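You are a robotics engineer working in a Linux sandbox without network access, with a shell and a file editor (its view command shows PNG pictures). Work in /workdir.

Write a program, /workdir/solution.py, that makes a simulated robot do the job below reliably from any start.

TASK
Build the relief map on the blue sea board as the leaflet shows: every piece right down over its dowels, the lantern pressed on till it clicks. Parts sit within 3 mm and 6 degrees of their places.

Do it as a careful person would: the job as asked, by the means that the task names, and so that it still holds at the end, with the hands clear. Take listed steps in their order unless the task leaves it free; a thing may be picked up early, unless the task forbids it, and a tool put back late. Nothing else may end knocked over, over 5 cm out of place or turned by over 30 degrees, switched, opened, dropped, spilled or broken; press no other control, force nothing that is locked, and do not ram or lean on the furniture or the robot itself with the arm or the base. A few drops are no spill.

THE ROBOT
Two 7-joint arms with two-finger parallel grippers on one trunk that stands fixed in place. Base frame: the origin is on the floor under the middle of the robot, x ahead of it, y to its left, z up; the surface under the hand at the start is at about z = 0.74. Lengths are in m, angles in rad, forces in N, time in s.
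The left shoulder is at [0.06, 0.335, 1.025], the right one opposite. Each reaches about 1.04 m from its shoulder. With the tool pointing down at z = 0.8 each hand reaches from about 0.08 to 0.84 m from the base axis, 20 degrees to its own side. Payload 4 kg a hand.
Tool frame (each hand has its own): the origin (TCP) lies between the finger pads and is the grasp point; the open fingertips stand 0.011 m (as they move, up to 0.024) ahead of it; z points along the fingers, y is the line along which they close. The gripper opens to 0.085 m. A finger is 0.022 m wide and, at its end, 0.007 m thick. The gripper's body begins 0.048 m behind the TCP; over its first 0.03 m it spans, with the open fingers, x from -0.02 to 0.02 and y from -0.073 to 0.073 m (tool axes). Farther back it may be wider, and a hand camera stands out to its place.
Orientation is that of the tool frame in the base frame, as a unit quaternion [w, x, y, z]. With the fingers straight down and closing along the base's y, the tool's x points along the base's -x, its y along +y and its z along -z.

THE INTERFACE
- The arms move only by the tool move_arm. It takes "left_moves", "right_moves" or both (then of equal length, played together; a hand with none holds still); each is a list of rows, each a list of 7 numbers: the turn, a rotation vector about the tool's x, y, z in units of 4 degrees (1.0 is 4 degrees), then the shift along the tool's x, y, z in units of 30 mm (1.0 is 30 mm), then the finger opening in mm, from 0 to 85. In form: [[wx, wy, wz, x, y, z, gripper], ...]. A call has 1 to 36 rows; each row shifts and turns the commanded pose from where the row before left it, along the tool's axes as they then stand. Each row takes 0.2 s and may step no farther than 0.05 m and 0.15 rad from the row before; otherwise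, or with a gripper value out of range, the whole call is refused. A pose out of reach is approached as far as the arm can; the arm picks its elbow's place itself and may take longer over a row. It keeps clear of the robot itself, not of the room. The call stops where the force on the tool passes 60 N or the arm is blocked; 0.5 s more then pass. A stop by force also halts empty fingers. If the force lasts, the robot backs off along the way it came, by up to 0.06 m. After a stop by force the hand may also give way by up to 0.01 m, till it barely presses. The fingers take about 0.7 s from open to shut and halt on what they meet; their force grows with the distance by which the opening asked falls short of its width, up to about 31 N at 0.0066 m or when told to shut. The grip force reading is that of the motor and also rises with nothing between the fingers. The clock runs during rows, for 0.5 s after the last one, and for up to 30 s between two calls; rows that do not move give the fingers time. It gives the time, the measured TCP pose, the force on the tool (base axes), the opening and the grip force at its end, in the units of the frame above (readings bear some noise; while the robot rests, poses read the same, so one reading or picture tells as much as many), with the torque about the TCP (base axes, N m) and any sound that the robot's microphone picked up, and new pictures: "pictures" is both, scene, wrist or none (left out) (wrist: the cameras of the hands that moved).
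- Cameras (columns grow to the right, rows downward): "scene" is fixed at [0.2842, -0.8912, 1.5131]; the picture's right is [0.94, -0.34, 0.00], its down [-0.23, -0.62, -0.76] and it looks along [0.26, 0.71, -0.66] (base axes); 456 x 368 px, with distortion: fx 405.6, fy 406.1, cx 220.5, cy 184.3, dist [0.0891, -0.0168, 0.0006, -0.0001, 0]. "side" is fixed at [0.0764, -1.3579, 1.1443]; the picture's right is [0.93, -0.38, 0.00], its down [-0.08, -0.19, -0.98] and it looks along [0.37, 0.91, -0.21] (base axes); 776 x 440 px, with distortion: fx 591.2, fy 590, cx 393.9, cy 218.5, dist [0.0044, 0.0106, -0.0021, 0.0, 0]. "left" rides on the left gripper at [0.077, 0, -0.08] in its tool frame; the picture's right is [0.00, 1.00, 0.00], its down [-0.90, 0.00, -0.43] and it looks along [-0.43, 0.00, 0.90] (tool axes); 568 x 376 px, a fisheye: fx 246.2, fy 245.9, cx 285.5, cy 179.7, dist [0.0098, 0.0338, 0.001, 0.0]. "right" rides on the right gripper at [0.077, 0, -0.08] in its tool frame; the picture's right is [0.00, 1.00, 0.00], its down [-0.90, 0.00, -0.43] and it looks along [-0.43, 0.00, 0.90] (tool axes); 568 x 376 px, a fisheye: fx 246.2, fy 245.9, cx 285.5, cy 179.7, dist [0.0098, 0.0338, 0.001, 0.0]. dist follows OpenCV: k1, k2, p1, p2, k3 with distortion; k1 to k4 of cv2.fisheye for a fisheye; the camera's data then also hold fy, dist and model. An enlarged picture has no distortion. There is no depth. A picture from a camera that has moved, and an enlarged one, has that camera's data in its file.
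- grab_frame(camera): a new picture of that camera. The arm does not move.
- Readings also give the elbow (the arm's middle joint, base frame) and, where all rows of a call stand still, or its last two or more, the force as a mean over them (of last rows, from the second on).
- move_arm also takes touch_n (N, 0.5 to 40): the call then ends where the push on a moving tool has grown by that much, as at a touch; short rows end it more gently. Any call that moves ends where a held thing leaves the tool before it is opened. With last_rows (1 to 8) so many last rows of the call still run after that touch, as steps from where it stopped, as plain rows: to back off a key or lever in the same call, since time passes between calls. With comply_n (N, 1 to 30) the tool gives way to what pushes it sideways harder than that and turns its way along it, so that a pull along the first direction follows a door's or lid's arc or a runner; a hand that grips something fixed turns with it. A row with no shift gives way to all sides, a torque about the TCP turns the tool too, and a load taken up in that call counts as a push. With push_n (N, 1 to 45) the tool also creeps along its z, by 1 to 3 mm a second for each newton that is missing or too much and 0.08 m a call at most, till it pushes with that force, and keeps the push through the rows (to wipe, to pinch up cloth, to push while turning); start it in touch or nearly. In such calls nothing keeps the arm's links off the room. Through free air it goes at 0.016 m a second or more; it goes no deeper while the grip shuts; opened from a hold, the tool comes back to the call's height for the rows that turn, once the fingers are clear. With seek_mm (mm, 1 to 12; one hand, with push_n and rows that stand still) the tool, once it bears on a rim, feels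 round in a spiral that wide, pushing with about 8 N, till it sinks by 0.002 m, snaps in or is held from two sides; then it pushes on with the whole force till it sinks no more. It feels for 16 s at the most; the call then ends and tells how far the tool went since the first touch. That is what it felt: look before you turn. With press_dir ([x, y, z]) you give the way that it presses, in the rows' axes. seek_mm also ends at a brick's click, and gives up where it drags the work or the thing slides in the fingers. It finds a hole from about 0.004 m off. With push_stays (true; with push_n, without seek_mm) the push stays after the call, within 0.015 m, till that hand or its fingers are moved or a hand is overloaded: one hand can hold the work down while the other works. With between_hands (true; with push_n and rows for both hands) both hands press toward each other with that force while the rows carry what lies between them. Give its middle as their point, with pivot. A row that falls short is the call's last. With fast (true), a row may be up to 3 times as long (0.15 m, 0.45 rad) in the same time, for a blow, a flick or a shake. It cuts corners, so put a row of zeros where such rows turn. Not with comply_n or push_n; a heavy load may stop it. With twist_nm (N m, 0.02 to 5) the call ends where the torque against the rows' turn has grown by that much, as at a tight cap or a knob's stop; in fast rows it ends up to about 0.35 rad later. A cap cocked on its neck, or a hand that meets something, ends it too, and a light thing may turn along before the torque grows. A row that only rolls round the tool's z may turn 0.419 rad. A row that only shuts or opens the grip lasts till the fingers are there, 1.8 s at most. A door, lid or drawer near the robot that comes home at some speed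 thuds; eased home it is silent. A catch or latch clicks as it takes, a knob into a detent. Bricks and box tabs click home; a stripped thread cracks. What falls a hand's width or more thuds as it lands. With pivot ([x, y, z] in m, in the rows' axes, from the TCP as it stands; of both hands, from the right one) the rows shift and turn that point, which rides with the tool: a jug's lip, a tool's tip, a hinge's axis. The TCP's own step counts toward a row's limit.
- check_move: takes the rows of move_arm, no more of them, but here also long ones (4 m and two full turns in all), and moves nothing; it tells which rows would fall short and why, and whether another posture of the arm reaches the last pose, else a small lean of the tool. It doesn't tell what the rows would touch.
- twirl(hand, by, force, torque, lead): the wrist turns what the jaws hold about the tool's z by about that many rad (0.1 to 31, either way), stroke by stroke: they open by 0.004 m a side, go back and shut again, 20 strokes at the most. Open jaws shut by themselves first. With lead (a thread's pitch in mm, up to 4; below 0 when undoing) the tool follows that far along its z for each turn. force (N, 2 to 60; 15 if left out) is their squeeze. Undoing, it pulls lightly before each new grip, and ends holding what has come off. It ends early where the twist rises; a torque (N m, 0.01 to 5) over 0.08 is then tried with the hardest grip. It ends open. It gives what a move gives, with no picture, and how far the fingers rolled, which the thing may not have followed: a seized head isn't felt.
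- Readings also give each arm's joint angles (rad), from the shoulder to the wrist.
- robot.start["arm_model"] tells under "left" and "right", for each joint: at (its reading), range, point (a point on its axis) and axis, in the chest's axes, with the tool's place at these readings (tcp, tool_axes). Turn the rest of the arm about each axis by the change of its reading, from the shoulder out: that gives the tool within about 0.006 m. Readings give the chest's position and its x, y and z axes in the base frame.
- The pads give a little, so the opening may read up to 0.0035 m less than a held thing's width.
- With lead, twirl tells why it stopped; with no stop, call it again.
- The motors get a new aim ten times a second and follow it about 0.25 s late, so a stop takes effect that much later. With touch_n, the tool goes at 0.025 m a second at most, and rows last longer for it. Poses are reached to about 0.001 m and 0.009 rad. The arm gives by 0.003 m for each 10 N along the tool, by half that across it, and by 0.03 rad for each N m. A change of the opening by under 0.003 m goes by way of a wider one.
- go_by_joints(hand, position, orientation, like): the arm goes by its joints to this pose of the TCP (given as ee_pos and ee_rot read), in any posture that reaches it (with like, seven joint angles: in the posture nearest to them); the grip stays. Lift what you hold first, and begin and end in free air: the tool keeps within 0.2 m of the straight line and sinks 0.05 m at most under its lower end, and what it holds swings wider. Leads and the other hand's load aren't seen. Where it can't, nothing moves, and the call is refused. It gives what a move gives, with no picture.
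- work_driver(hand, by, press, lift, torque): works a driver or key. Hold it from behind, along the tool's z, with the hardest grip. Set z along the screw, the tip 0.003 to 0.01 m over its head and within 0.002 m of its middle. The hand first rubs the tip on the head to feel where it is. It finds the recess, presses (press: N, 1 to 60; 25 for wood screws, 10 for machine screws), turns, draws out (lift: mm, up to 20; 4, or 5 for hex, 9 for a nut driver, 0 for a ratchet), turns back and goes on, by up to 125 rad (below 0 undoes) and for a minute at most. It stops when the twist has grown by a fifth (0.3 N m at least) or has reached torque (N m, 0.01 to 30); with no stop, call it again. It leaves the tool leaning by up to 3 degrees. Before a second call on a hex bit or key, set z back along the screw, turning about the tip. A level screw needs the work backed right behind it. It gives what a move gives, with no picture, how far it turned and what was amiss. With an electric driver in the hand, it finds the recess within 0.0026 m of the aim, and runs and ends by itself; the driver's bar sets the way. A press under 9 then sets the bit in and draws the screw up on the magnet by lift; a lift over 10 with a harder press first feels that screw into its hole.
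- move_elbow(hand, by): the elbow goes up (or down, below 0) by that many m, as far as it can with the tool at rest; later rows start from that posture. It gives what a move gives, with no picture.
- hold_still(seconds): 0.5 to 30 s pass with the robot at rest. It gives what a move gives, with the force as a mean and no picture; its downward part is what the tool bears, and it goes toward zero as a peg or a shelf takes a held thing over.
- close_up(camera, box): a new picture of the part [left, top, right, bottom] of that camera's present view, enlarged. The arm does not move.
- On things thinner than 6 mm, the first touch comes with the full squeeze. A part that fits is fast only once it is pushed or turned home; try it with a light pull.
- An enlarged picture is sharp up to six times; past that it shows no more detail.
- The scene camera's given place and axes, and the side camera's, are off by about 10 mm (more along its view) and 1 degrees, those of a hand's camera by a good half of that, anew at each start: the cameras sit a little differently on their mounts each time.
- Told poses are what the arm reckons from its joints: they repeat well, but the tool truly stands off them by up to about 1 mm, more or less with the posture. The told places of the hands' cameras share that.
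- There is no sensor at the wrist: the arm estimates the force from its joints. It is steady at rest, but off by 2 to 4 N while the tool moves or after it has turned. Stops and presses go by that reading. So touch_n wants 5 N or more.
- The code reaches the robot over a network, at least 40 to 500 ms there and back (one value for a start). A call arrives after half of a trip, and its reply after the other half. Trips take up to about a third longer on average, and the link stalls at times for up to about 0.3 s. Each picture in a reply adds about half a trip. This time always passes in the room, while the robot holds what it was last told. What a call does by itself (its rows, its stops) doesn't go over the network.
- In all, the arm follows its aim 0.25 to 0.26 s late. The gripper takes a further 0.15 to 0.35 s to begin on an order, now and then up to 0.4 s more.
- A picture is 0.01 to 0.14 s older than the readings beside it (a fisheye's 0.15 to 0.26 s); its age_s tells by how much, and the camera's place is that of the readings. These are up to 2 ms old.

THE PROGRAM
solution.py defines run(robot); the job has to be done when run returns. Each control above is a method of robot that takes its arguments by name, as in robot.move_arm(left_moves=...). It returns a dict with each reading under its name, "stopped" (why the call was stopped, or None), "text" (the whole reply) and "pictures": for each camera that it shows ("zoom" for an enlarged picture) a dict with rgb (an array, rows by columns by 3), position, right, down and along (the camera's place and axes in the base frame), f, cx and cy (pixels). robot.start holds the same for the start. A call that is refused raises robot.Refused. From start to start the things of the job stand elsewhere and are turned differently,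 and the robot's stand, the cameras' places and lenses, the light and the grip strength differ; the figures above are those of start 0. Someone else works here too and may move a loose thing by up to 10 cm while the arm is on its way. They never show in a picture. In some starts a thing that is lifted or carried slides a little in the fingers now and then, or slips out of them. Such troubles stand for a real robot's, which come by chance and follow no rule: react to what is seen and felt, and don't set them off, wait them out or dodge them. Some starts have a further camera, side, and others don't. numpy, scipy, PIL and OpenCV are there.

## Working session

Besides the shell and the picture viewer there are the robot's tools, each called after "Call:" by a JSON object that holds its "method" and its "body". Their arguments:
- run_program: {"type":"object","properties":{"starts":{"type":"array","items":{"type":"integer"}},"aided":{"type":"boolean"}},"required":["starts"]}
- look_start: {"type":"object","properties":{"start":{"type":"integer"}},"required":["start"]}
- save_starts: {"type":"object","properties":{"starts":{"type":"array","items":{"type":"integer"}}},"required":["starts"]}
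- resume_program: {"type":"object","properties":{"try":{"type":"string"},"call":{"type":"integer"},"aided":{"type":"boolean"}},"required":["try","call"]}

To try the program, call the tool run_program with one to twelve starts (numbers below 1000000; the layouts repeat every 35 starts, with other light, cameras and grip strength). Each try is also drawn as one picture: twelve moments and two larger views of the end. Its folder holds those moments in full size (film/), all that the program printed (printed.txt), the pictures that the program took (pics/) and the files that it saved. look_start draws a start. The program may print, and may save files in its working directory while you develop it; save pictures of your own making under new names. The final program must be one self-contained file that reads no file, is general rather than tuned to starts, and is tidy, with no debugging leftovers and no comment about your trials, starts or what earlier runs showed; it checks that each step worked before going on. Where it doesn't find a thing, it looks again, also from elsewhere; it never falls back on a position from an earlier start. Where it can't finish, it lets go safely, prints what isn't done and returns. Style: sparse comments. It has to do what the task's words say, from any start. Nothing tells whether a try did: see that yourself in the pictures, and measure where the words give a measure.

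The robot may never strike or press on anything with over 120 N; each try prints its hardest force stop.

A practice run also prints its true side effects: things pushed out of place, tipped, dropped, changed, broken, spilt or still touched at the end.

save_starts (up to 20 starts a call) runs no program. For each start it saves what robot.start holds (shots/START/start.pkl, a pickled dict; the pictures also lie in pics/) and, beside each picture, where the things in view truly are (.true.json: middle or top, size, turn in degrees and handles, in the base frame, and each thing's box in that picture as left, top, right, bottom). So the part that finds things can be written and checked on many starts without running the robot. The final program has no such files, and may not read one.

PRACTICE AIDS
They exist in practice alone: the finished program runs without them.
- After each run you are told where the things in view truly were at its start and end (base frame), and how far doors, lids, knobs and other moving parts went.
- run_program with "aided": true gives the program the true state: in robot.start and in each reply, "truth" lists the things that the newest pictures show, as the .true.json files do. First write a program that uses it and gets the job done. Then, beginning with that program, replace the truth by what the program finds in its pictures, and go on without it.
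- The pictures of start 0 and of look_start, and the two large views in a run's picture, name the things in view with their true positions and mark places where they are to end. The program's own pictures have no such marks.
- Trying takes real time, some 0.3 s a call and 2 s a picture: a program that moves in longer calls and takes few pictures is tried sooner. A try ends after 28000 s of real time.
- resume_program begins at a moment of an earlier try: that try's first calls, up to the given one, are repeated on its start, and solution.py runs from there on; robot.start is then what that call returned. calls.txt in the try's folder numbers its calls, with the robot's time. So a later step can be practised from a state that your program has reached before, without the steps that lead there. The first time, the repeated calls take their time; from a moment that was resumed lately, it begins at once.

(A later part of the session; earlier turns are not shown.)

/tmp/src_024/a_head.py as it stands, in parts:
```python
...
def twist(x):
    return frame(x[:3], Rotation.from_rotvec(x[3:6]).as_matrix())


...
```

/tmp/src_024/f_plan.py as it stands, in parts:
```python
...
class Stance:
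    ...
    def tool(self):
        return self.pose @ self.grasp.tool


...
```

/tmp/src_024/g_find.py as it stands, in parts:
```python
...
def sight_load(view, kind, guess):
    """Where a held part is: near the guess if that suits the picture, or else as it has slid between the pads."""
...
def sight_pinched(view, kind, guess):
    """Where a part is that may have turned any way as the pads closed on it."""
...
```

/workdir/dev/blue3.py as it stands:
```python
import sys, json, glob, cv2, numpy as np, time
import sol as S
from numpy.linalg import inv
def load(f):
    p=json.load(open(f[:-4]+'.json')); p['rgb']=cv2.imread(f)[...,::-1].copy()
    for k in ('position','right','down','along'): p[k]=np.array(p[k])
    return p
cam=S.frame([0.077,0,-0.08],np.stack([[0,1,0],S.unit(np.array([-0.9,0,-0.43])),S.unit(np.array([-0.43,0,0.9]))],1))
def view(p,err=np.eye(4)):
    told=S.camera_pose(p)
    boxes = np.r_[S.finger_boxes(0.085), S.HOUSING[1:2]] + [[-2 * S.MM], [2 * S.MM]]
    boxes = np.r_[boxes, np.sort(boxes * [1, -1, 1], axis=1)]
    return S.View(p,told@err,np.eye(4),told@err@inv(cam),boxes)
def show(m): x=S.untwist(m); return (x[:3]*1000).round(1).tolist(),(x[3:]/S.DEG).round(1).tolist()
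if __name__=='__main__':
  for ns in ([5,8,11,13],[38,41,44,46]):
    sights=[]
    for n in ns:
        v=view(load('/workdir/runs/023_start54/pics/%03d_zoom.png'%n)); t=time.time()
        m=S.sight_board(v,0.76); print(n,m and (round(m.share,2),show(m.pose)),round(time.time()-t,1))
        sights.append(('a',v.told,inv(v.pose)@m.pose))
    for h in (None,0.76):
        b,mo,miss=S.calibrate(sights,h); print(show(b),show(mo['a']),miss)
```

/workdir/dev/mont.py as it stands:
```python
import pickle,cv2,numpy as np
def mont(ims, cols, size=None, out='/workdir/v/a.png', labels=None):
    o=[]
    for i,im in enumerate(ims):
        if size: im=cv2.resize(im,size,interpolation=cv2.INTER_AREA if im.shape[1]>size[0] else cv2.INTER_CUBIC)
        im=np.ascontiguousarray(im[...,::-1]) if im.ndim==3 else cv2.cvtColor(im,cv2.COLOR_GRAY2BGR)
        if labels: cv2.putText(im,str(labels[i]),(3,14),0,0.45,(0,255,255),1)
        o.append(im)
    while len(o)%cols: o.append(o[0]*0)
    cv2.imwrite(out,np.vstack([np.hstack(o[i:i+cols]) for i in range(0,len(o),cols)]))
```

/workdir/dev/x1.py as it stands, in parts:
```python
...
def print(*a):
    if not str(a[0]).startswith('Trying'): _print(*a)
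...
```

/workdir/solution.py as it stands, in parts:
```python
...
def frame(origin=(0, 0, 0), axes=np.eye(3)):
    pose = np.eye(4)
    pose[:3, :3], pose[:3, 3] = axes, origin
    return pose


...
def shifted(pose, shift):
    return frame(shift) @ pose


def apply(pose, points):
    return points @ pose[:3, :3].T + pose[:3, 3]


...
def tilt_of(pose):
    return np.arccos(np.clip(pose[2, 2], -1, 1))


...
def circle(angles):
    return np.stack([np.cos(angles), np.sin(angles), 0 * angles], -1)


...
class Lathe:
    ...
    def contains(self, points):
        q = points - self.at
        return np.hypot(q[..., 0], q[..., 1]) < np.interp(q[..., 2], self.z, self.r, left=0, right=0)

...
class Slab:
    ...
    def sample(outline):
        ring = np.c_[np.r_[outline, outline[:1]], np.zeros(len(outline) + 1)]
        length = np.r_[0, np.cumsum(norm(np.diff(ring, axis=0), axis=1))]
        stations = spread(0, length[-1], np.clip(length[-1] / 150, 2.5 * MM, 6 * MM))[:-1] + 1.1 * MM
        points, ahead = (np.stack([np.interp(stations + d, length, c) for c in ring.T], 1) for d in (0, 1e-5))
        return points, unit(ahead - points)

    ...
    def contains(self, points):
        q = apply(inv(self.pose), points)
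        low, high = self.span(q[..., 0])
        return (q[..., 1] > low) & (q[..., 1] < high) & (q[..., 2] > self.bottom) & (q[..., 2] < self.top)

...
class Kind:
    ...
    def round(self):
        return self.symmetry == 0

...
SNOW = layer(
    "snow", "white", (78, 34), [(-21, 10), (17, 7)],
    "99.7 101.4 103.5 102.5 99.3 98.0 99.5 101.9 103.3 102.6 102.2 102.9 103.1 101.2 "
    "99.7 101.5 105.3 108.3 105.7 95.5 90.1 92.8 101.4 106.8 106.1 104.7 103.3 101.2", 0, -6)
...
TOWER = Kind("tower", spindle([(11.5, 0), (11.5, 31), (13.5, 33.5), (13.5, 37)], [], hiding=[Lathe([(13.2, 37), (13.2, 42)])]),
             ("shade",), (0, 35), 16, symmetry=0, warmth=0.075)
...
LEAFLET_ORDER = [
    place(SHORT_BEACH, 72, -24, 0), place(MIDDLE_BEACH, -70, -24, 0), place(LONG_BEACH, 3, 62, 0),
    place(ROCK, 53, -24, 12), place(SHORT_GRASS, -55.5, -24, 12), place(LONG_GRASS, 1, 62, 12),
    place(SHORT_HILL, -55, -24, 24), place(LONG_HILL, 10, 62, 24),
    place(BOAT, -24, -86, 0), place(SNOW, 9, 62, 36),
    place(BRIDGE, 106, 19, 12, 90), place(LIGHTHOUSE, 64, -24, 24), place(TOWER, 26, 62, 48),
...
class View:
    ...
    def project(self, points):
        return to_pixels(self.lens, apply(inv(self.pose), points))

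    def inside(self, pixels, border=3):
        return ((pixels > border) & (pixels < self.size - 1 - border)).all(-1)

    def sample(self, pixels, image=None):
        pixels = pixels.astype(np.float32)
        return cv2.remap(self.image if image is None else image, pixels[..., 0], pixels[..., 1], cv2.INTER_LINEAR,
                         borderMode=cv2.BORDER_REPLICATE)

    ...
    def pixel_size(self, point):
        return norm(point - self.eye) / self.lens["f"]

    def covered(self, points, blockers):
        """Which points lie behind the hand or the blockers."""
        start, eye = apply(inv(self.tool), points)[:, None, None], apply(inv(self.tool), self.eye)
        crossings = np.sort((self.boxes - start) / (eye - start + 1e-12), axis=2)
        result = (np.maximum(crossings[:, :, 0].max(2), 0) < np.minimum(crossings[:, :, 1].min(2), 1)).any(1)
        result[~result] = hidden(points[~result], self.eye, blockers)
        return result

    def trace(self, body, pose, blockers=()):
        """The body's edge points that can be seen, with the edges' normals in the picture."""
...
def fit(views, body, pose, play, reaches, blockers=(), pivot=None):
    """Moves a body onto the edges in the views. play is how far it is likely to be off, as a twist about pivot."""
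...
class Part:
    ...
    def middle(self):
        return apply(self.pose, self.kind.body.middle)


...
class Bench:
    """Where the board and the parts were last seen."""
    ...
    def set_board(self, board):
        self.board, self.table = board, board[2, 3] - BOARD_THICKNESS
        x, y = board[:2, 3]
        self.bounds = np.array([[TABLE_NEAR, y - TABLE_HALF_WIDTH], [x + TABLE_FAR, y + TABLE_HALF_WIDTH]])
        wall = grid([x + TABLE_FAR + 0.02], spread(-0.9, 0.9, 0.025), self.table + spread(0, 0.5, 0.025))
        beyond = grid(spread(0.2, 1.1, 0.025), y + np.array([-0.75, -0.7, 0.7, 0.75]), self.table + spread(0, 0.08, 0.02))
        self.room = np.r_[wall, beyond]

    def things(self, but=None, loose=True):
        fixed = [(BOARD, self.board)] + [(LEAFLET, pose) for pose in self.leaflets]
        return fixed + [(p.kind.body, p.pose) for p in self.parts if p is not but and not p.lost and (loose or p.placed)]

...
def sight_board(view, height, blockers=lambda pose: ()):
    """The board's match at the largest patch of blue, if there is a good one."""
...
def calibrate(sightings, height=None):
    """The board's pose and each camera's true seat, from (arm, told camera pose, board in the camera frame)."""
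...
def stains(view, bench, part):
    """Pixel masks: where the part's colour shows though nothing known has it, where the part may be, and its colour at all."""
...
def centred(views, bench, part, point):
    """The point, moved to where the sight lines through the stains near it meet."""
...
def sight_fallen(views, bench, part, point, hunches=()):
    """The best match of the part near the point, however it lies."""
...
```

```bash
cd /workdir/dev; python - <<'E'
import glob,cv2,json,numpy as np
from blue3 import *
from mont import mont
d='/workdir/runs/025_start105022'
fs=sorted(glob.glob(d+'/pics/*_zoom.png'),key=lambda s:int(s.split('/')[-1].split('_')[0]))
ims=[];labs=[]
P=np.array([0.944,-0.17,0.761])
for f in fs:
    p=load(f); v=view(p); q=S.apply(inv(v.pose),P); px=v.project(P)
    if q[2]>0.05 and v.inside(px):
        im=p['rgb'].copy(); r=int(0.06*p['f']/np.linalg.norm(q)); c=px.astype(int)
        im=cv2.copyMakeBorder(im,r,r,r,r,cv2.BORDER_CONSTANT)[c[1]:c[1]+2*r,c[0]:c[0]+2*r]
        ims.append(im); labs.append(f.split('/')[-1][:3]+' d%.2f f%d'%(np.linalg.norm(q),p['f']))
print(len(ims)); mont(ims[:40],8,(190,190),labels=labs[:40])
E
grep -n "^def refresh" -A62 ../solution.py | cut -d- -f2-; grep -n "^def suspects" -A30 ../solution.py | cut -d- -f2-;  grep -n "    def step" -A62 ../solution.py | cut -d- -f2-
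```

```text
9
1327:def refresh(view, bench):
    """Brings the loose parts up to date with a view. Gives those seen, and the patches that nothing explains."""
    seen, doubted = [], []
    loose = [part for part in bench.parts if not part.placed]
    for part in loose:
        if not part.lost and view.inside(view.project(part.middle), -40):
            others = bench.things(part)
            play = ASKEW if part.fallen else ON_TABLE
            match = fit([view], part.kind.body, part.pose, play, np.array([2.5, 1.2, 0.8]) * MM, others, frame(part.middle))
            in_full = view.inside(view.project(apply(part.pose, part.kind.body.skin))).mean() > 0.6
            if match.shows(part.kind, known=part.fallen or part.kind is TOWER):
                seen.append(part)
                part.pose = match.pose if in_full else part.pose
            elif in_full and match.count > 30 and match.share < (0.65 if part.kind.flat and not part.fallen else 0.45):
                doubted.append(part)

    def unexplained(patch):
        beside = patch[1] + grid(*[(-7 * MM, 0, 7 * MM)] * 2, [-9 * MM])
        there = [(p.kind.body, p.pose) for p in loose if not p.lost and p not in doubted]
        return not hidden(beside, view.eye, there).any()

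    left = sorted(patches(view, bench), key=lambda patch: (patch[0] == "shade", -patch[2]))
    for patch in filter(unexplained, left):
        away = {p: 0.13 if p.lost else norm(p.middle - patch[1]) for p in loose
                if p not in seen and not p.fallen and patch[0] in p.kind.tints}
        tried = {}
        for part in sorted(away, key=lambda p: away[p] - 0.1 * (p in doubted)):
            if away[part] < 0.16 and part.kind not in tried:
                tried[part.kind] = part, identify(view, bench, part.kind, patch)
        good = [(part, match) for part, match in tried.values() if match and match.shows(part.kind)]
        if good:
            part, match = max(good, key=lambda entry: entry[1].share)
            if all(norm(match.pose[:2, 3] - other.pose[:2, 3]) > 0.015 for other in seen):
                part.pose, part.lost = match.pose, False
                seen.append(part)
                doubted = [p for p in doubted if p is not part]
    for part in doubted:
        part.lost = True
    return seen, list(filter(unexplained, left))


def sight_load(view, kind, guess):
    """Where a held part is: near the guess if that suits the picture, or else as it has slid between the pads."""
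    firm = fit([view], kind.body, guess, [0.7 * MM, 0.7 * MM, 0.1 * MM, 7e-4, 7e-4, 0.01], np.array([1.5, 1, 0.6]) * MM)
    if firm.share > 0.93:
        return firm
    matches = []
    for x, z in grid(*[(-5 * MM, 0, 5 * MM)] * 2):
        start = shifted(guess, view.tool[:3, :3] @ [x, 0, z])
        rough = fit([view], kind.body, start, [4 * MM, MM, 4 * MM, 0.003, 0.1, 0.01], np.array([5, 3, 1.5]) * MM, pivot=view.tool)
        matches.append(fit([view], kind.body, rough.pose, [MM, MM, MM, 0.01, 0.03, 0.02], np.array([1, 0.6]) * MM, pivot=view.tool))
    slid = max(matches, key=lambda match: match.share * min(match.count / max(firm.count, 1), 1))
    return slid if slid.share > firm.share + (0.2 if kind.round else 0.1) else firm


def sight_pinched(view, kind, guess):
    """Where a part is that may have turned any way as the pads closed on it."""
    play, reaches = [3 * MM, 1.5 * MM, 3 * MM, 0.12, 0.12, 0.12], np.array([5, 3, 1.5, 0.8]) * MM
    pads = view.tool @ frame(15 * MM * UP)
    turns = 0.25 * np.r_[np.zeros((1, 3)), np.eye(3), -np.eye(3)]
    starts = [pads @ twist(np.r_[0, 0, 0, turn]) @ inv(pads) @ guess for turn in turns]
    matches = [fit([view], kind.body, start, play, reaches, pivot=pads) for start in starts]
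    best = max(matches, key=lambda match: match.share + 0.08 * (match is matches[0]))
1455:def suspects(view, bench, part, near):
    """Places where the part may lie, likeliest first."""
    lens, found = view.lens, []
    for rows, columns in blobs(stains(view, bench, part)[0], 9):
        sight = view.pose[:3, :3] @ [(columns.mean() - lens["cx"]) / lens["f"], (rows.mean() - lens["cy"]) / lens["f"], 1]
        line = view.eye + sight * (bench.table + np.arange(12, 90, 6)[:, None] * MM - view.eye[2]) / sight[2]
        point = line[2 + hidden(line[:-2], view.eye, bench.things(part, loose=False)).argmin()]
        area = len(rows) * view.pixel_size(point) ** 2 / np.prod(np.sort(part.kind.body.size)[1:])
        if 0.08 < area < 2.5:
            found.append((abs(np.log(area / 0.7)) + 10 * norm((point - near)[:2]), point))
    return [point for _, point in sorted(found, key=lambda entry: entry[0])]


def centred(views, bench, part, point):
    """The point, moved to where the sight lines through the stains near it meet."""
    normal, pull = 0.03 * np.eye(3), 0.03 * point
    for view in views:
        ways = [unit(hunch - view.eye) for hunch in suspects(view, bench, part, point)]
        for way in [way for way in ways if norm(np.cross(way, point - view.eye)) < 0.045][:1]:
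            across = np.eye(3) - np.outer(way, way)
            normal, pull = normal + across, pull + across @ view.eye
    return np.linalg.solve(normal, pull)


def tumble(views, bench, part, point, chains=32):
    """Poses near the point in which the part fills its stains in all the views, best first."""
    body, clues, rng = part.kind.body, [], np.random.default_rng(0)
    skin = (body.skin - body.middle)[rng.permutation(len(body.skin))[:120]]
    ways = circle(np.arange(12) * np.pi / 6)[:, :2].T
    for view in views:
        own, possible, _ = stains(view, bench, part)
2035:    def step(self, index):
        """Brings a part to this place of the leaflet's list, or nearer to it."""
        bench, (kind, spot) = self.bench, LEAFLET_ORDER[index]
        for part in bench.parts:
            if part.lost and (part.kind is kind or part.pose is not None and not self.failures):
                part.fallen |= self.failures > 1
                self.seek(part, self.failures % 3 * 18 * DEG)
        loose = [p for p in bench.parts if p.kind is kind and not p.placed and not p.lost]
        if not loose:
            raise Setback(f"the {kind.name} is not to be seen")
        goal = bench.board @ spot
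        loose = [p for p in loose if p.fallen][:1] or loose
        part = loose[0]
        if not sits(kind, part.pose, goal, (1.2 if kind is LANTERN else 2.5) * MM):
            upright = [p for p in loose if tilt_of(p.pose) < 3 * DEG]
            plan = self.best_plan(upright, goal, max(pegs(kind, spot)[:, 2].max() + 5 * MM, 0.03))
            if not plan:
                return self.free(part)
            part, pick, put = plan
            self.take(part, pick)
            if put.pose is not goal:
                return self.put_down(pick.arm, put)
            clicked = self.insert(pick.arm, spot, put)
            view = pick.arm.look(np.r_[apply(part.pose, kind.body.skin), around(part.middle, 0.06)])
            if not (self.shows_in_place(view, part, spot) and clicked):
                part.lost = part.fallen = True
                raise Setback(f"the {kind.name} needs a closer look")
        part.pose, part.placed, part.fallen = facing_like(kind, goal, part.pose), True, False
        self.done[index] = part

    def free_hands(self):
        """Sets down whatever is held: by plan, or else by feel on the clearest spot."""
        for arm, attempt in itertools.product(self.arms, range(3)):
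            with contextlib.suppress(Setback):
                if arm.load and attempt:
                    self.untangle(arm)
                if arm.load:
                    self.lay_down(arm)
        for arm in self.arms:
            if arm.load:
                part, over = arm.load, frame((0.45, 0.36 * arm.side, arm.rest[2, 3]), arm.rest[:3, :3])
                spots = free_spots(self.bench, self.bench.clutter(part), part.kind.body.radius * circle(np.arange(12)), [0])
                over[:2, 3] = min((spot[:2, 3] for spot in spots), key=lambda spot: norm(spot - over[:2, 3]), default=over[:2, 3])
                arm.go(over)
                arm.go(shifted(over, (self.bench.table - over[2, 3]) * UP), step=5 * MM, touch_n=6)
                part.pose, part.lost, part.fallen = arm.pose @ arm.held, True, True
                self.release(arm, arm.width + 14 * MM)

    def fill(self, index):
        self.failures = 0
        for _ in range(ATTEMPTS):
            try:
                self.step(index)
            except Setback as trouble:
                print(f"Trying again: {trouble}.")
                self.failures += 1
                self.free_hands()
                if "board" in str(trouble) or "slipped" in str(trouble) or self.failures % 3 == 0:
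                    self.check_board()
            if index in self.done:
                return
        raise Setback(f"the {LEAFLET_ORDER[index][0].name} could not be put in its place")
```

View /workdir/v/a.png

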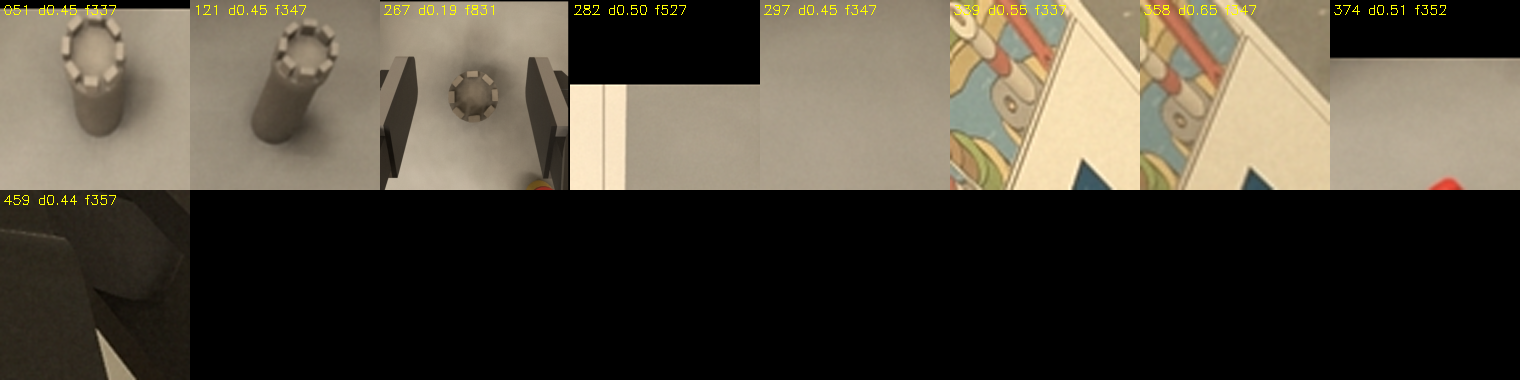

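```bash
cd /workdir/dev; python - <<'E'
import glob,cv2,json,numpy as np
from blue3 import *
from mont import mont
d='/workdir/runs/025_start105022'
fs=sorted(glob.glob(d+'/pics/*_zoom.png'),key=lambda s:int(s.split('/')[-1].split('_')[0]))
ims=[];labs=[]
P=np.array([0.729,0.094,0.829])
for f in fs:
    n=int(f.split('/')[-1].split('_')[0])
    p=load(f); v=view(p); q=S.apply(inv(v.pose),P); px=v.project(P)
    if 267<n<520 and q[2]>0.05 and v.inside(px) and np.linalg.norm(q)<0.33:
        im=p['rgb'].copy(); r=int(0.06*p['f']/np.linalg.norm(q)); c=px.astype(int)
        im=cv2.copyMakeBorder(im,r,r,r,r,cv2.BORDER_CONSTANT)[c[1]:c[1]+2*r,c[0]:c[0]+2*r]
        ims.append(im); labs.append(f.split('/')[-1][:3]+' d%.2f f%d'%(np.linalg.norm(q),p['f']))
print(len(ims)); mont(ims[:24],6,(260,260),labels=labs[:24])
E
grep -n "    def shows_in_place" -A16 ../solution.py | cut -d- -f2-; grep -n "^def sight_fallen" -A40 ../solution.py | cut -d- -f2-; grep -n "^ATTEMPTS" ../solution.py; grep -n "^def sits" -A8 ../solution.py | cut -d- -f2-
```

```text
25
1952:    def shows_in_place(self, view, part, spot):
        """Whether the view shows the part seated in its place; None if it shows too little of it."""
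        bench = self.bench
        board = fit([view], BOARD, bench.board, IN_VIEW, CLOSE, bench.things()[1:])
        goal = facing_like(part.kind, board.pose @ spot, part.pose)
        there = fit([view], part.kind.body, goal, [MM, MM, 2 * MM, 0.02, 0.02, 0.02], CLOSE, bench.things(part))
        return there.share > 0.64 and sits(part.kind, there.pose, goal, 4.5 * MM) if there.count >= 15 else None

    def put_down(self, arm, put):
        """Sets a load that was taken upright on a free spot."""
        part = arm.load
        pose = facing_like(part.kind, put.pose, put.tool @ arm.held)
        self.travel(arm, shifted(pose, 0.02 * UP) @ inv(arm.held))
        if not self.sight_hold(arm)[1] or tilt_of(arm.pose @ arm.held) > 10 * DEG:
            raise Setback(f"the {part.kind.name} sits badly in the hand")
        self.lower(arm, facing_like(part.kind, pose, arm.pose @ arm.held) @ inv(arm.held))
        part.pose, part.fallen = pose, False
1535:def sight_fallen(views, bench, part, point, hunches=()):
    """The best match of the part near the point, however it lies."""
    kind, others = part.kind, bench.things(part)
    body = kind.body if kind.round else Body(kind.body.bulk)
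    core = body.skin - 2 * MM * np.sign(body.skin - body.middle)
    coloured = [(view, stains(view, bench, part)[2].astype(np.float32)) for view in views]

    def tinted(pose):
        points = apply(pose, core[body.bulk[0].contains(core)][::2])
        seen = [view.sample(view.project(points)[None], mask)[0, ~view.covered(points, others)] for view, mask in coloured]
        return np.concatenate(seen + [[0]]).mean()

    def alone(view, pose, play):
        return fit([view], body, pose, play, np.array([1.5, 0.8, 0.5]) * MM, others, frame(apply(pose, body.middle)))

    def settle(pose):
        pose = fit(views, body, pose, ANYHOW, np.array([5, 3, 1.5, 1]) * MM, others, frame(apply(pose, body.middle))).pose
        matches = [alone(view, pose, [MM] * 3 + [0.005] * 3) for view in views]
        count = sum(match.count for match in matches)
        return Match(pose, sum(match.share * match.count for match in matches) / max(count, 1) * min(tinted(pose) / 0.4, 1), count)

    def flipped(pose, axis):
        return pose @ frame(body.middle * UP) @ twist(np.r_[0, 0, 0, np.pi * axis]) @ frame(-body.middle * UP)

    def merit(match):
        points = apply(match.pose, core)
        buried = [solid.contains(apply(inv(pose), points)) for solid, pose in [(SEA, bench.board)] + others[1:]]
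        return match.share * match.count / (match.count + 30) - np.any(buried + [points[:, 2] < bench.table - MM], 0).mean()

    poses = tumble(views, bench, part, point)[:14]
    poses += [frame(apply(pose, body.middle) - body.middle) for pose in poses[:3] if kind.round]
    poses += at_rest(views[0], bench, kind, point)[:6] + list(hunches)
    best = max(map(settle, poses), key=merit, default=Match(np.eye(4), 0.0, 0))
    for _ in range(2):
        best = max([best, settle(best.pose)] + [settle(flipped(best.pose, axis)) for axis in np.eye(3)], key=merit)
    if kind.flat:  # its two faces differ by little
        faces = [best, settle(flipped(best.pose, np.eye(3)[0]))]
        best = min(faces, key=lambda face: sum(alone(view, face.pose, [2 * MM] * 3 + [0.05] * 3).miss for view in views))
    return best


1592:ATTEMPTS = 24
1605:def sits(kind, pose, goal, depth):
    off = untwist(inv(facing_like(kind, goal, pose)) @ pose)
    return norm(off[:2]) < 2.5 * MM and abs(off[2]) < depth and norm(off[3:]) < 5 * DEG


def pegs(kind, spot):
    """The tips of what the part goes over, in the frame of its place."""
    tips = np.array([(0, 0, 6.5)]) * MM if kind is LANTERN else apply(inv(spot), np.array(DOWELS)[:, :3] * MM)
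    return tips[kind.body.contains(tips * [1, 1, 0] + MM * UP)]
```

View /workdir/v/a.png

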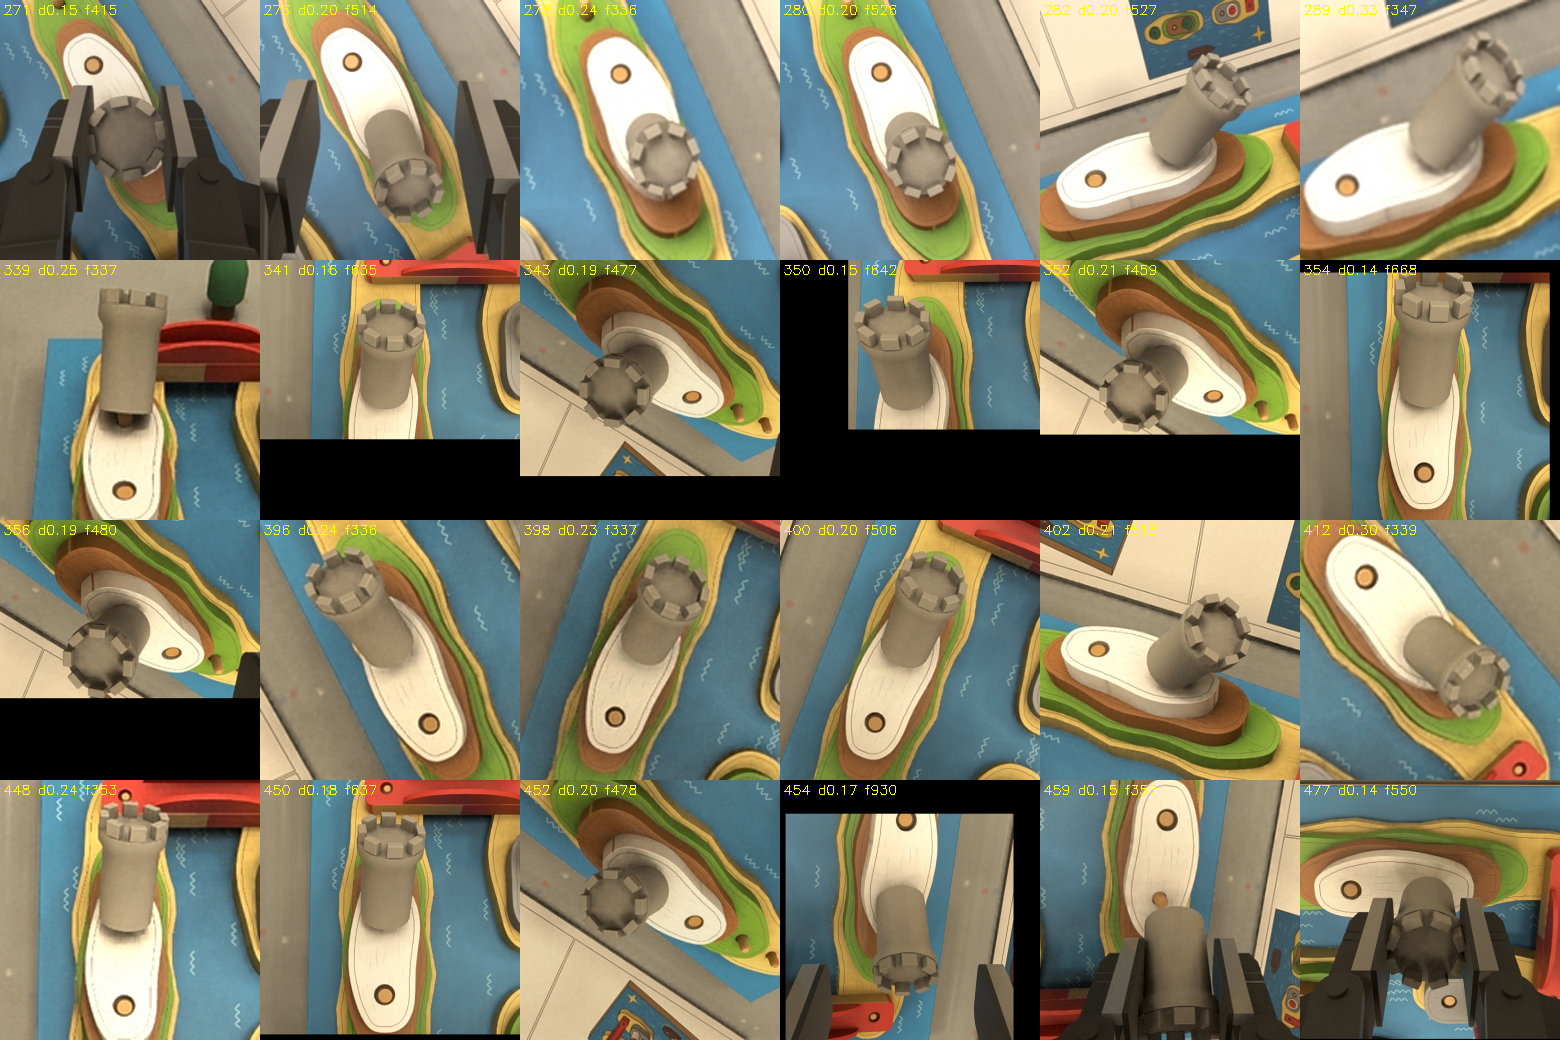

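```bash
cd /workdir/dev; grep -n "    def sight_hold" -A76 ../solution.py | cut -d- -f2-; awk '$1>=212 && $1<=232' ../runs/025_start105022/calls.txt | tr '\n' ';'; ls ../runs/025_start105022/pics | grep -E "^(26|27|28).*png" | tr '\n' ' '; grep -n "^def stains" -A32 ../solution.py | cut -d- -f2-
```

```text
1888:    def sight_hold(self, arm, beside=np.zeros((0, 3))):
        """Looks how the load sits in the hand. Gives the view."""
        part, guess = arm.load, arm.pose @ arm.held
        view = arm.look(np.r_[apply(guess, part.kind.body.skin), beside])
        hold = sight_load(view, part.kind, guess)
        if part.fallen or hold.share < 0.6:
            hold = max(hold, sight_pinched(view, part.kind, guess), key=lambda match: match.share)
        if hold.share > 0.55:
            arm.held = inv(arm.pose) @ hold.pose
        return view, hold.share > 0.55

    def gauge(self, arm, spot):
        """From one picture: how the load sits in the hand, and the pose of its place."""
        kind, bench = arm.load.kind, self.bench
        view, held = self.sight_hold(arm, around((bench.board @ spot)[:3, 3], 0.06))
        load = (kind.body, arm.pose @ arm.held)
        if not held or tilt_of(load[1]) > 15 * DEG:
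            raise Setback(f"the {kind.name} sits badly in the hand")
        placed = [(p.kind.body, p.pose) for p in bench.parts if p.placed]
        board = fit([view], BOARD, bench.board, IN_VIEW, CLOSE, placed + [load])
        if board.share < 0.5 and board.count > 20:
            raise Setback("the board is not where it was")
        goal, foot = board.pose @ spot, apply(bench.board @ spot, -2 * MM * UP[None])
        for under in bench.parts if kind.round else ():  # the piece beneath is a nearer guide than the board's edge
            if under.placed and under.kind.body.contains(apply(inv(under.pose), foot))[0]:
                starts = under.pose, board.pose @ inv(bench.board) @ under.pose
                matches = [fit([view], under.kind.body, start, IN_VIEW, CLOSE, bench.things(under)) for start in starts]
                match = max(matches, key=lambda match: match.share)
                if match.share > 0.6:
                    goal[:2, 3] = apply(match.pose @ inv(under.pose), foot)[0, :2]
        return facing_like(kind, goal, load[1])

    def insert(self, arm, spot, put):
        """Lowers the load over its dowels and lets go."""
        part, kind = arm.load, arm.load.kind
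        tips = pegs(kind, spot)
        height, clicked = tips[:, 2].max() + 5 * MM, False
        self.travel(arm, shifted(facing_like(kind, put.pose, put.tool @ arm.held), height * UP) @ inv(arm.held))
        for attempt, aside in enumerate([0 * UP] * 2 + list(1.3 * MM * circle(np.arange(5) * 0.8 * np.pi))):
            part.pose = arm.pose @ arm.held
            goal = self.gauge(arm, spot)
            off = inv(goal) @ arm.pose @ arm.held
            if attempt:
                height = apply(off, tips * [1, 1, 0])[:, 2].max() + 0.5 * MM
            seat = shifted(goal, aside) @ inv(arm.held)
            top = shifted(seat, height * UP)
            way = arm.between(arm.pose, top, 2 * MM) + [top] + arm.between(top, shifted(seat, -1 * MM * UP), 2.2 * MM)
            arm.play(way + way[-1:], touch_n=8)
            self.check_load(arm)
            clicked |= arm.heard_click
            if clicked and kind is LANTERN or (arm.pose @ arm.held)[2, 3] - goal[2, 3] < min(0.65 * tips[:, 2].min(), 5.5 * MM):
                break
            arm.go(shifted(arm.pose, 3 * MM * UP))
            self.check_load(arm)
        else:
            raise Setback(f"the {kind.name} does not go down")
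        for force in (15, 30) if kind is LANTERN else ():
            if not clicked:
                arm.play([arm.pose] * 10, push_n=force, press_dir=downward(arm))
                clicked = arm.heard_click
        part.pose, part.fallen = goal, False
        self.release(arm, put.opening)
        return clicked or kind is not LANTERN

    def shows_in_place(self, view, part, spot):
        """Whether the view shows the part seated in its place; None if it shows too little of it."""
        bench = self.bench
        board = fit([view], BOARD, bench.board, IN_VIEW, CLOSE, bench.things()[1:])
        goal = facing_like(part.kind, board.pose @ spot, part.pose)
        there = fit([view], part.kind.body, goal, [MM, MM, 2 * MM, 0.02, 0.02, 0.02], CLOSE, bench.things(part))
        return there.share > 0.64 and sits(part.kind, there.pose, goal, 4.5 * MM) if there.count >= 15 else None

    def put_down(self, arm, put):
        """Sets a load that was taken upright on a free spot."""
        part = arm.load
        pose = facing_like(part.kind, put.pose, put.tool @ arm.held)
        self.travel(arm, shifted(pose, 0.02 * UP) @ inv(arm.held))
212 599.7 s move_arm;213 600.0 s close_up;214 605.3 s move_arm;215 605.6 s close_up;216 609.4 s move_arm;217 611.1 s move_arm;218 616.4 s move_arm;219 616.7 s close_up;220 620.1 s move_arm;221 621.7 s move_arm;222 623.9 s move_arm;223 624.2 s close_up;224 631.4 s move_arm;225 631.7 s close_up;226 635.4 s move_arm;227 637.0 s move_arm;228 642.5 s move_arm;229 642.8 s close_up;230 649.0 s move_arm;231 650.6 s move_arm;232 652.8 s move_arm;261_zoom.png 265_zoom.png 267_zoom.png 271_zoom.png 276_zoom.png 278_zoom.png 280_zoom.png 282_zoom.png 284_zoom.png 286_zoom.png 289_zoom.png 1419:def stains(view, bench, part):
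    """Pixel masks: where the part's colour shows though nothing known has it, where the part may be, and its colour at all."""
    def cover(pose, points, margin, ring=False):
        return view.cover(apply(pose, points), margin * MM, ring)

    kind, tints, scale = part.kind, set(part.kind.tints), view.lens["f"] / (view.eye[2] - bench.table)
    table = view.cover(grid(*(spread(a, b, 0.03) for a, b in bench.bounds.T), [bench.table]))
    sea, board = cover(bench.board, SEA.rim[0], -1.5), cover(bench.board, SEA.skin(), 1.5)
    hand = np.any([cover(view.tool, grid(*box.T), 1) for box in view.boxes], 0)
    taken = ~table & ~board | hand | np.any([cover(pose, LEAFLET.skin, 5) for pose in bench.leaflets], 0)
    others = [(p, cover(p.pose, p.kind.body.skin, 2)) for p in bench.parts if p is not part and not p.lost]
    ground = (sea | ~board) & ~np.any([taken] + [there for _, there in others], 0)
    tint = tint_of(cv2.GaussianBlur(view.image, (0, 0), 1))
    tint -= np.median((tint - sea[..., None] * TINTS["blue"])[ground | ~ground.any()], 0)
    names = name_tints(tint)
    own, plain = np.isin(names, kind.tints), ~board & np.isin(names, ["table", "shade"])
    bare = (names == "blue") | plain & ("white" not in tints)
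    if kind.warmth:
        warmth = cv2.GaussianBlur(tint[..., 0] - tint[..., 1], (0, 0), 0.8 * MM * scale)
        likeness = against_surroundings(warmth, plain & ~taken, int(0.12 * scale)) / kind.warmth
        own = np.isin(names, GREYS) & (sea | ~board & (abs(likeness - 1.5) < 1))
        bare &= (names == "blue") | (abs(likeness) < 0.25)
    if tints & set(WOOD):
        taken |= board & ~sea | cover(bench.board, SEA.prints[0][0], 1)
        taken |= np.any([cover(bench.board, dowel.skin(), 1.5) for dowel in BOARD.solids[1:]], 0)
    for other, there in others:
        alike = np.isin(names, other.kind.tints if other.kind is SNOW else other.kind.looks)
        if other.kind.flat:
            top = cover(other.pose, other.kind.body.bulk[0].rim[0] + other.kind.body.high * UP, -1, ring=True)
            bare |= there & alike & (other.kind.tints[0] not in kind.looks)
            alike |= ~top & ~np.isin(names, ["red", "fir", "white", "table"]) & other.placed
        own &= ~(there & alike)
    grit = np.ones((1 + int((4 if kind.warmth else 2) * MM * scale),) * 2)
```

```bash
cd /workdir/dev; export OMP_NUM_THREADS=1 OPENBLAS_NUM_THREADS=1; grep -n "^class Bench" -A40 ../solution.py | cut -d- -f2- | head -60; grep -n "^def grounded" -A22 ../solution.py | cut -d- -f2-; cat > perch.py <<'E'
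from blue3 import *
import os
from numpy.linalg import norm
d='/workdir/runs/025_start105022'
def pic(n): return load(d+'/pics/%03d_zoom.png'%n)
fs=sorted(glob.glob(d+'/pics/*_zoom.png'),key=lambda s:int(os.path.basename(s).split('_')[0]))
ns=[int(os.path.basename(s).split('_')[0]) for s in fs]
def setup():
    sights=[];k=0
    for n in ns[:22]:
        v=view(pic(n))
        if not 0.2<norm(v.eye-[0.667,0.12,0.76])<0.31: continue
        m=S.sight_board(v,0.76)
        if m and m.count>500 and len(sights)<8:
            sights.append(('L' if len(sights)<4 else 'R',v.told,inv(v.pose)@m.pose))
    b,mo,miss=S.calibrate(sights,0.76)
    bench=S.Bench(b); bench.set_board(b)
    for i,(kind,spot) in enumerate(S.LEAFLET_ORDER[:12]):
        p=[p for p in bench.parts if p.kind is kind][0]; p.pose=b@spot; p.placed=True; p.lost=False
    return bench,mo,miss
def rview(n,bench,mo):
    out=[]
    for m in mo.values():
        v=view(pic(n)); v.pose=v.told@m
        f=S.fit([v],S.BOARD,bench.board,S.IN_VIEW,S.CLOSE,bench.things()[1:]); g=S.fit([v],S.SNOW.body,bench.board@S.LEAFLET_ORDER[9][1],[1e-4]*6,S.CLOSE)
        out.append((g.share,v))
    return max(out,key=lambda e:e[0])[1]
if __name__=='__main__':
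    bench,mo,miss=setup(); print(miss,[show(m) for m in mo.values()])
    part=[p for p in bench.parts if p.kind is S.TOWER][0]; goal=bench.board@S.LEAFLET_ORDER[12][1]
    part.pose=goal; part.fallen=True
    for a,b in ((280,282),(341,343),(350,352),(354,356),(400,402),(450,452)):
        vs=[rview(n,bench,mo) for n in (a,b)]
        pt=np.r_[part.middle[:2],bench.table+0.02]
        for k in (1,2): pt=S.centred(vs[:k],bench,part,pt)
        for name,h in (('seat',[goal]),('perch',[goal,S.shifted(goal,0.008*S.UP)])):
            m=S.sight_fallen(vs,bench,part,pt,h)
            print(a,name,((pt-part.middle)*1000).round(),round(m.share,2),m.count,show(inv(goal)@m.pose)[0],round(S.tilt_of(m.pose)/S.DEG))
E
python perch.py
```

```text
745:class Bench:
    """Where the board and the parts were last seen."""

    def __init__(self, board):
        self.parts = [Part(kind) for kind, _ in LEAFLET_ORDER]
        self.leaflets = [board @ level((x, 0.14, -BOARD_THICKNESS)) for x in (-0.15, 0.15)]  # till it has been seen
        self.set_board(board)

    def set_board(self, board):
        self.board, self.table = board, board[2, 3] - BOARD_THICKNESS
        x, y = board[:2, 3]
        self.bounds = np.array([[TABLE_NEAR, y - TABLE_HALF_WIDTH], [x + TABLE_FAR, y + TABLE_HALF_WIDTH]])
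        wall = grid([x + TABLE_FAR + 0.02], spread(-0.9, 0.9, 0.025), self.table + spread(0, 0.5, 0.025))
        beyond = grid(spread(0.2, 1.1, 0.025), y + np.array([-0.75, -0.7, 0.7, 0.75]), self.table + spread(0, 0.08, 0.02))
        self.room = np.r_[wall, beyond]

    def things(self, but=None, loose=True):
        fixed = [(BOARD, self.board)] + [(LEAFLET, pose) for pose in self.leaflets]
        return fixed + [(p.kind.body, p.pose) for p in self.parts if p is not but and not p.lost and (loose or p.placed)]

    def points(self, but=None):
        return np.concatenate([self.room] + [apply(pose, body.skin) for body, pose in self.things(but)])

    def clutter(self, but=None):
        return Clutter(self.points(but), self.table)

    def move_board(self, pose):
        pose = level((*pose[:2, 3], self.board[2, 3]), yaw_of(pose))
        for part in self.parts:
            if part.placed:
                part.pose = pose @ inv(self.board) @ part.pose
        self.board = pose

    def spots(self, side):
        """Places from over which one half of the table can be seen."""
        return [np.array([x, self.board[1, 3] + side * y, self.table]) for x, y in ((0.76, 0.39), (0.46, 0.39), (0.44, 0.06))]

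    def on_table(self, points, margin=0.0):
        return ((points[..., :2] > self.bounds[0] + margin) & (points[..., :2] < self.bounds[1] - margin)).all(-1)


1576:def grounded(bench, part, pose):
    """A sighted pose, put right by how things rest: nearly level is level, and what touches nothing else is on the table."""
    body, face = part.kind.body, np.sign(pose[2, 2])
    skin, middle = apply(pose, body.skin), frame(apply(pose, body.middle))
    free = cKDTree(bench.points(part)).query(skin)[0].min() > 7 * MM and skin[:, 2].min() < bench.table + 8 * MM
    tilt = np.arccos(min(abs(pose[2, 2]), 1))
    if tilt < (9 if free else 6 if part.kind.round else 2.5) * DEG:
        pose = middle @ twist(np.r_[0, 0, 0, unit(np.cross(face * pose[:3, 2], UP)) * tilt]) @ inv(middle) @ pose
    height = apply(pose, body.skin)[:, 2].min() - bench.table
    return shifted(pose, -height * UP) if free or height < 3 * MM else pose


# ---------------------------------------------------------------- the job

IN_VIEW = [1 * MM, 1 * MM, 0.2 * MM, 0.001, 0.001, 0.004]
CLOSE = np.array([3, 1.5, 0.8]) * MM
ATTEMPTS = 24


def around(point, size):
    return point + grid(*[(-size, 0, size)] * 2, [0])


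0.8182380227634832 [([1.8, 1.7, 8.4], [0.1, 0.1, -0.1]), ([1.3, 1.0, 4.0], [-0.2, 0.1, -0.4])]
280 seat [  7.   3. -52.] 0.48 198 [15.7, -25.2, 13.2] 91
280 perch [  7.   3. -52.] 0.48 198 [15.7, -25.2, 13.2] 91
341 seat [ -5. -13. -16.] 0.49 175 [-9.4, -0.1, 19.7] 89
341 perch [ -5. -13. -16.] 0.57 106 [6.9, -3.8, 12.0] 7
350 seat [ -3. -11. -16.] 0.51 178 [-7.2, -10.3, 18.3] 84
350 perch [ -3. -11. -16.] 0.51 178 [-7.2, -10.3, 18.3] 84
354 seat [ -5. -40. -51.] 0.57 95 [3.9, -1.3, 3.4] 7
354 perch [ -5. -40. -51.] 0.57 95 [3.9, -1.3, 3.4] 7
400 seat [ -8.  -8. -16.] 0.49 93 [2.5, -0.4, 1.3] 4
400 perch [ -8.  -8. -16.] 0.56 91 [2.4, -0.9, 6.6] 3
450 seat [ -4. -13. -11.] 0.58 97 [2.0, 0.1, 2.0] 5
450 perch [ -4. -13. -11.] 0.58 97 [2.0, 0.1, 2.0] 5
```

```bash
cd /workdir/dev; export OMP_NUM_THREADS=1 OPENBLAS_NUM_THREADS=1; cat > perch2.py <<'E'
from perch import *
from mont import mont
bench,mo,miss=setup()
part=[p for p in bench.parts if p.kind is S.TOWER][0]; goal=bench.board@S.LEAFLET_ORDER[12][1]
part.pose=goal; part.fallen=True; body=S.TOWER.body
N=(276,280,282,339,341,343,350,354,400,402,450,452)
vs=[rview(n,bench,mo) for n in N]; others=bench.things(part)
best=None
for z in (0,4,8,12):
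  for dx,dy in ((0,0),(3,0),(-3,0),(0,3),(0,-3)):
    pose=goal@S.frame(np.array([dx,dy,z])*1e-3)
    m=S.fit(vs,body,pose,S.ANYHOW,np.array([5,3,1.5,1])*1e-3,others,S.frame(S.apply(pose,body.middle)))
    if best is None or m.share>best.share: best=m
print(best.share,best.count,show(inv(goal)@best.pose),S.tilt_of(best.pose)/S.DEG)
ims=[];labs=[]
core = body.skin - 2e-3 * np.sign(body.skin - body.middle)
for n,v in zip(N,vs):
    m=S.fit([v],body,best.pose,[1e-3]*3+[0.005]*3,np.array([1.5,0.8,0.5])*1e-3,others,S.frame(S.apply(best.pose,body.middle)))
    mask=S.stains(v,bench,part)[2].astype(np.float32); pts=S.apply(best.pose,core[body.bulk[0].contains(core)][::2])
    t=v.sample(v.project(pts)[None],mask)[0,~v.covered(pts,others)].mean()
    print(n,round(m.share,2),m.count,round(t,2))
    im=cv2.resize(v.image.astype(np.uint8),None,fx=3,fy=3,interpolation=cv2.INTER_CUBIC)
    for q in v.project(v.trace(body,m.pose,others)[0]): cv2.circle(im,tuple(((q+0.5)*3).astype(int)),2,(255,0,255),-1)
    c=(v.project(S.apply(best.pose,body.middle))*3).astype(int); r=int(0.035/v.pixel_size(best.pose[:3,3])*3)
    ims.append(cv2.copyMakeBorder(im,r,r,r,r,cv2.BORDER_CONSTANT)[c[1]:c[1]+2*r,c[0]:c[0]+2*r]); labs.append(str(n))
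mont(ims,6,(260,260),labels=labs)
E
python perch2.py; sed -n 1451,1454p ../solution.py
```

```text
0.362876254180602 598 ([2.7, -1.0, 5.7], [-1.2, -5.8, 2.3]) 5.8857301479040105
276 0.41 37 1.0
280 0.31 54 0.97
282 0.3 63 0.98
339 0.51 55 0.95
341 0.4 43 0.97
343 0.39 61 1.0
350 0.38 58 0.86
354 0.75 44 0.96
400 0.59 32 0.95
402 0.26 57 1.0
450 0.61 38 0.95
452 0.42 59 0.98
    grit = np.ones((1 + int((4 if kind.warmth else 2) * MM * scale),) * 2)
    return cv2.morphologyEx((own & ~taken).astype(np.uint8), cv2.MORPH_OPEN, grit), ~bare | hand, np.isin(names, kind.looks)
```

View /workdir/v/a.png

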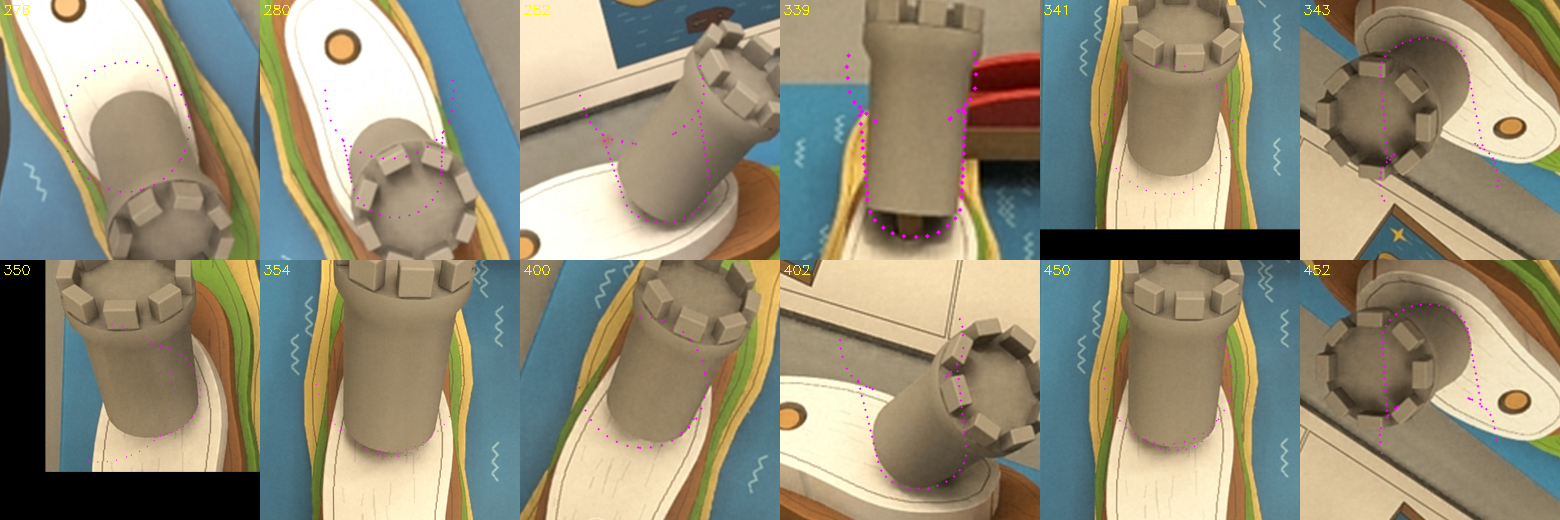

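```bash
cd /workdir/dev; export OMP_NUM_THREADS=1 OPENBLAS_NUM_THREADS=1; cat > perch3.py <<'E'
from perch import *
from mont import mont
bench,mo,miss=setup()
part=[p for p in bench.parts if p.kind is S.TOWER][0]; goal=bench.board@S.LEAFLET_ORDER[12][1]
part.pose=goal; part.fallen=True; body=S.TOWER.body
N=(276,280,282,339,341,343,350,354,400,402,450,452)
vs=[rview(n,bench,mo) for n in N]; others=bench.things(part)
best=None
for t in (20,35):
  for way in S.circle(np.arange(8)*np.pi/4):
    pose=goal@S.frame(11.5e-3*np.sin(t*S.DEG)*S.UP)@S.twist(np.r_[0,0,0,way*t*S.DEG])
    m=S.fit(vs,body,pose,S.ANYHOW,np.array([5,3,1.5,1])*1e-3,others,S.frame(S.apply(pose,body.middle)))
    if best is None or m.share>best.share: best=m
print(best.share,best.count,show(inv(goal)@best.pose),S.tilt_of(best.pose)/S.DEG,'axis',best.pose[:3,2].round(2))
ims=[]
for n in (267,271,276):
    v=rview(n,bench,mo) if n>267 else view(pic(n)); print(n,'eye',((v.eye-goal[:3,3])*1000).round(),'tool',((v.tool[:3,3]-goal[:3,3])*1000).round(1),'z',v.tool[:3,2].round(2),'y',v.tool[:3,1].round(2))
    im=v.image.astype(np.uint8)
    if n==276:
        for q in v.project(v.trace(body,best.pose,others)[0]): cv2.circle(im,tuple(q.astype(int)),1,(255,0,255),-1)
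    ims.append(im)
v=rview(271,bench,mo)
for lift in (15,):
    g=S.shifted(goal,lift*1e-3*S.UP); 
    for name,m in (('firm',S.fit([v],body,g,[0.7e-3,0.7e-3,1e-4,7e-4,7e-4,0.01],np.array([1.5,1,0.6])*1e-3)),('load',S.sight_load(v,S.TOWER,g)),('pinched',S.sight_pinched(v,S.TOWER,g))):
        print(name,round(m.share,2),m.count,show(inv(goal)@m.pose))
        if name=='load':
            for q in v.project(v.trace(body,m.pose)[0]): cv2.circle(ims[1],tuple(q.astype(int)),1,(255,0,255),-1)
mont(ims,3,(520,520))
E
python perch3.py; awk '$1>=218 && $1<=238' ../runs/025_start105022/calls.txt | tr '\n' ';'
```

```text
0.49022346368715086 716 ([-0.4, -0.5, 7.2], [1.3, 36.6, 2.9]) 36.598061554163266 axis [-0.  -0.6  0.8]
267 eye [ 217. -263.  139.] tool [ 209.3 -264.9   28.1] z [ 0.62  0.17 -0.77] y [ 0.26 -0.97 -0.  ]
271 eye [  1.   1. 162.] tool [-3.9 -4.4 55.2] z [ 0.32  0.56 -0.76] y [ 0.87 -0.5   0.  ]
276 eye [  5.   4. 213.] tool [ -2.3  -4.8 106.5] z [ 0.3   0.54 -0.79] y [ 0.87 -0.49 -0.  ]
firm 0.45 49 ([-0.3, 0.6, 15.0], [-0.0, -0.0, 0.0])
load 0.73 49 ([1.8, -2.0, 16.3], [-0.3, -0.5, 0.0])
pinched 0.0 0 ([0.0, 0.0, 15.0], [0.0, 0.0, 0.0])
218 616.4 s move_arm;219 616.7 s close_up;220 620.1 s move_arm;221 621.7 s move_arm;222 623.9 s move_arm;223 624.2 s close_up;224 631.4 s move_arm;225 631.7 s close_up;226 635.4 s move_arm;227 637.0 s move_arm;228 642.5 s move_arm;229 642.8 s close_up;230 649.0 s move_arm;231 650.6 s move_arm;232 652.8 s move_arm;233 653.1 s close_up;234 655.6 s move_arm;235 655.9 s close_up;236 657.9 s move_arm;237 658.1 s close_up;238 664.6 s move_arm;
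```

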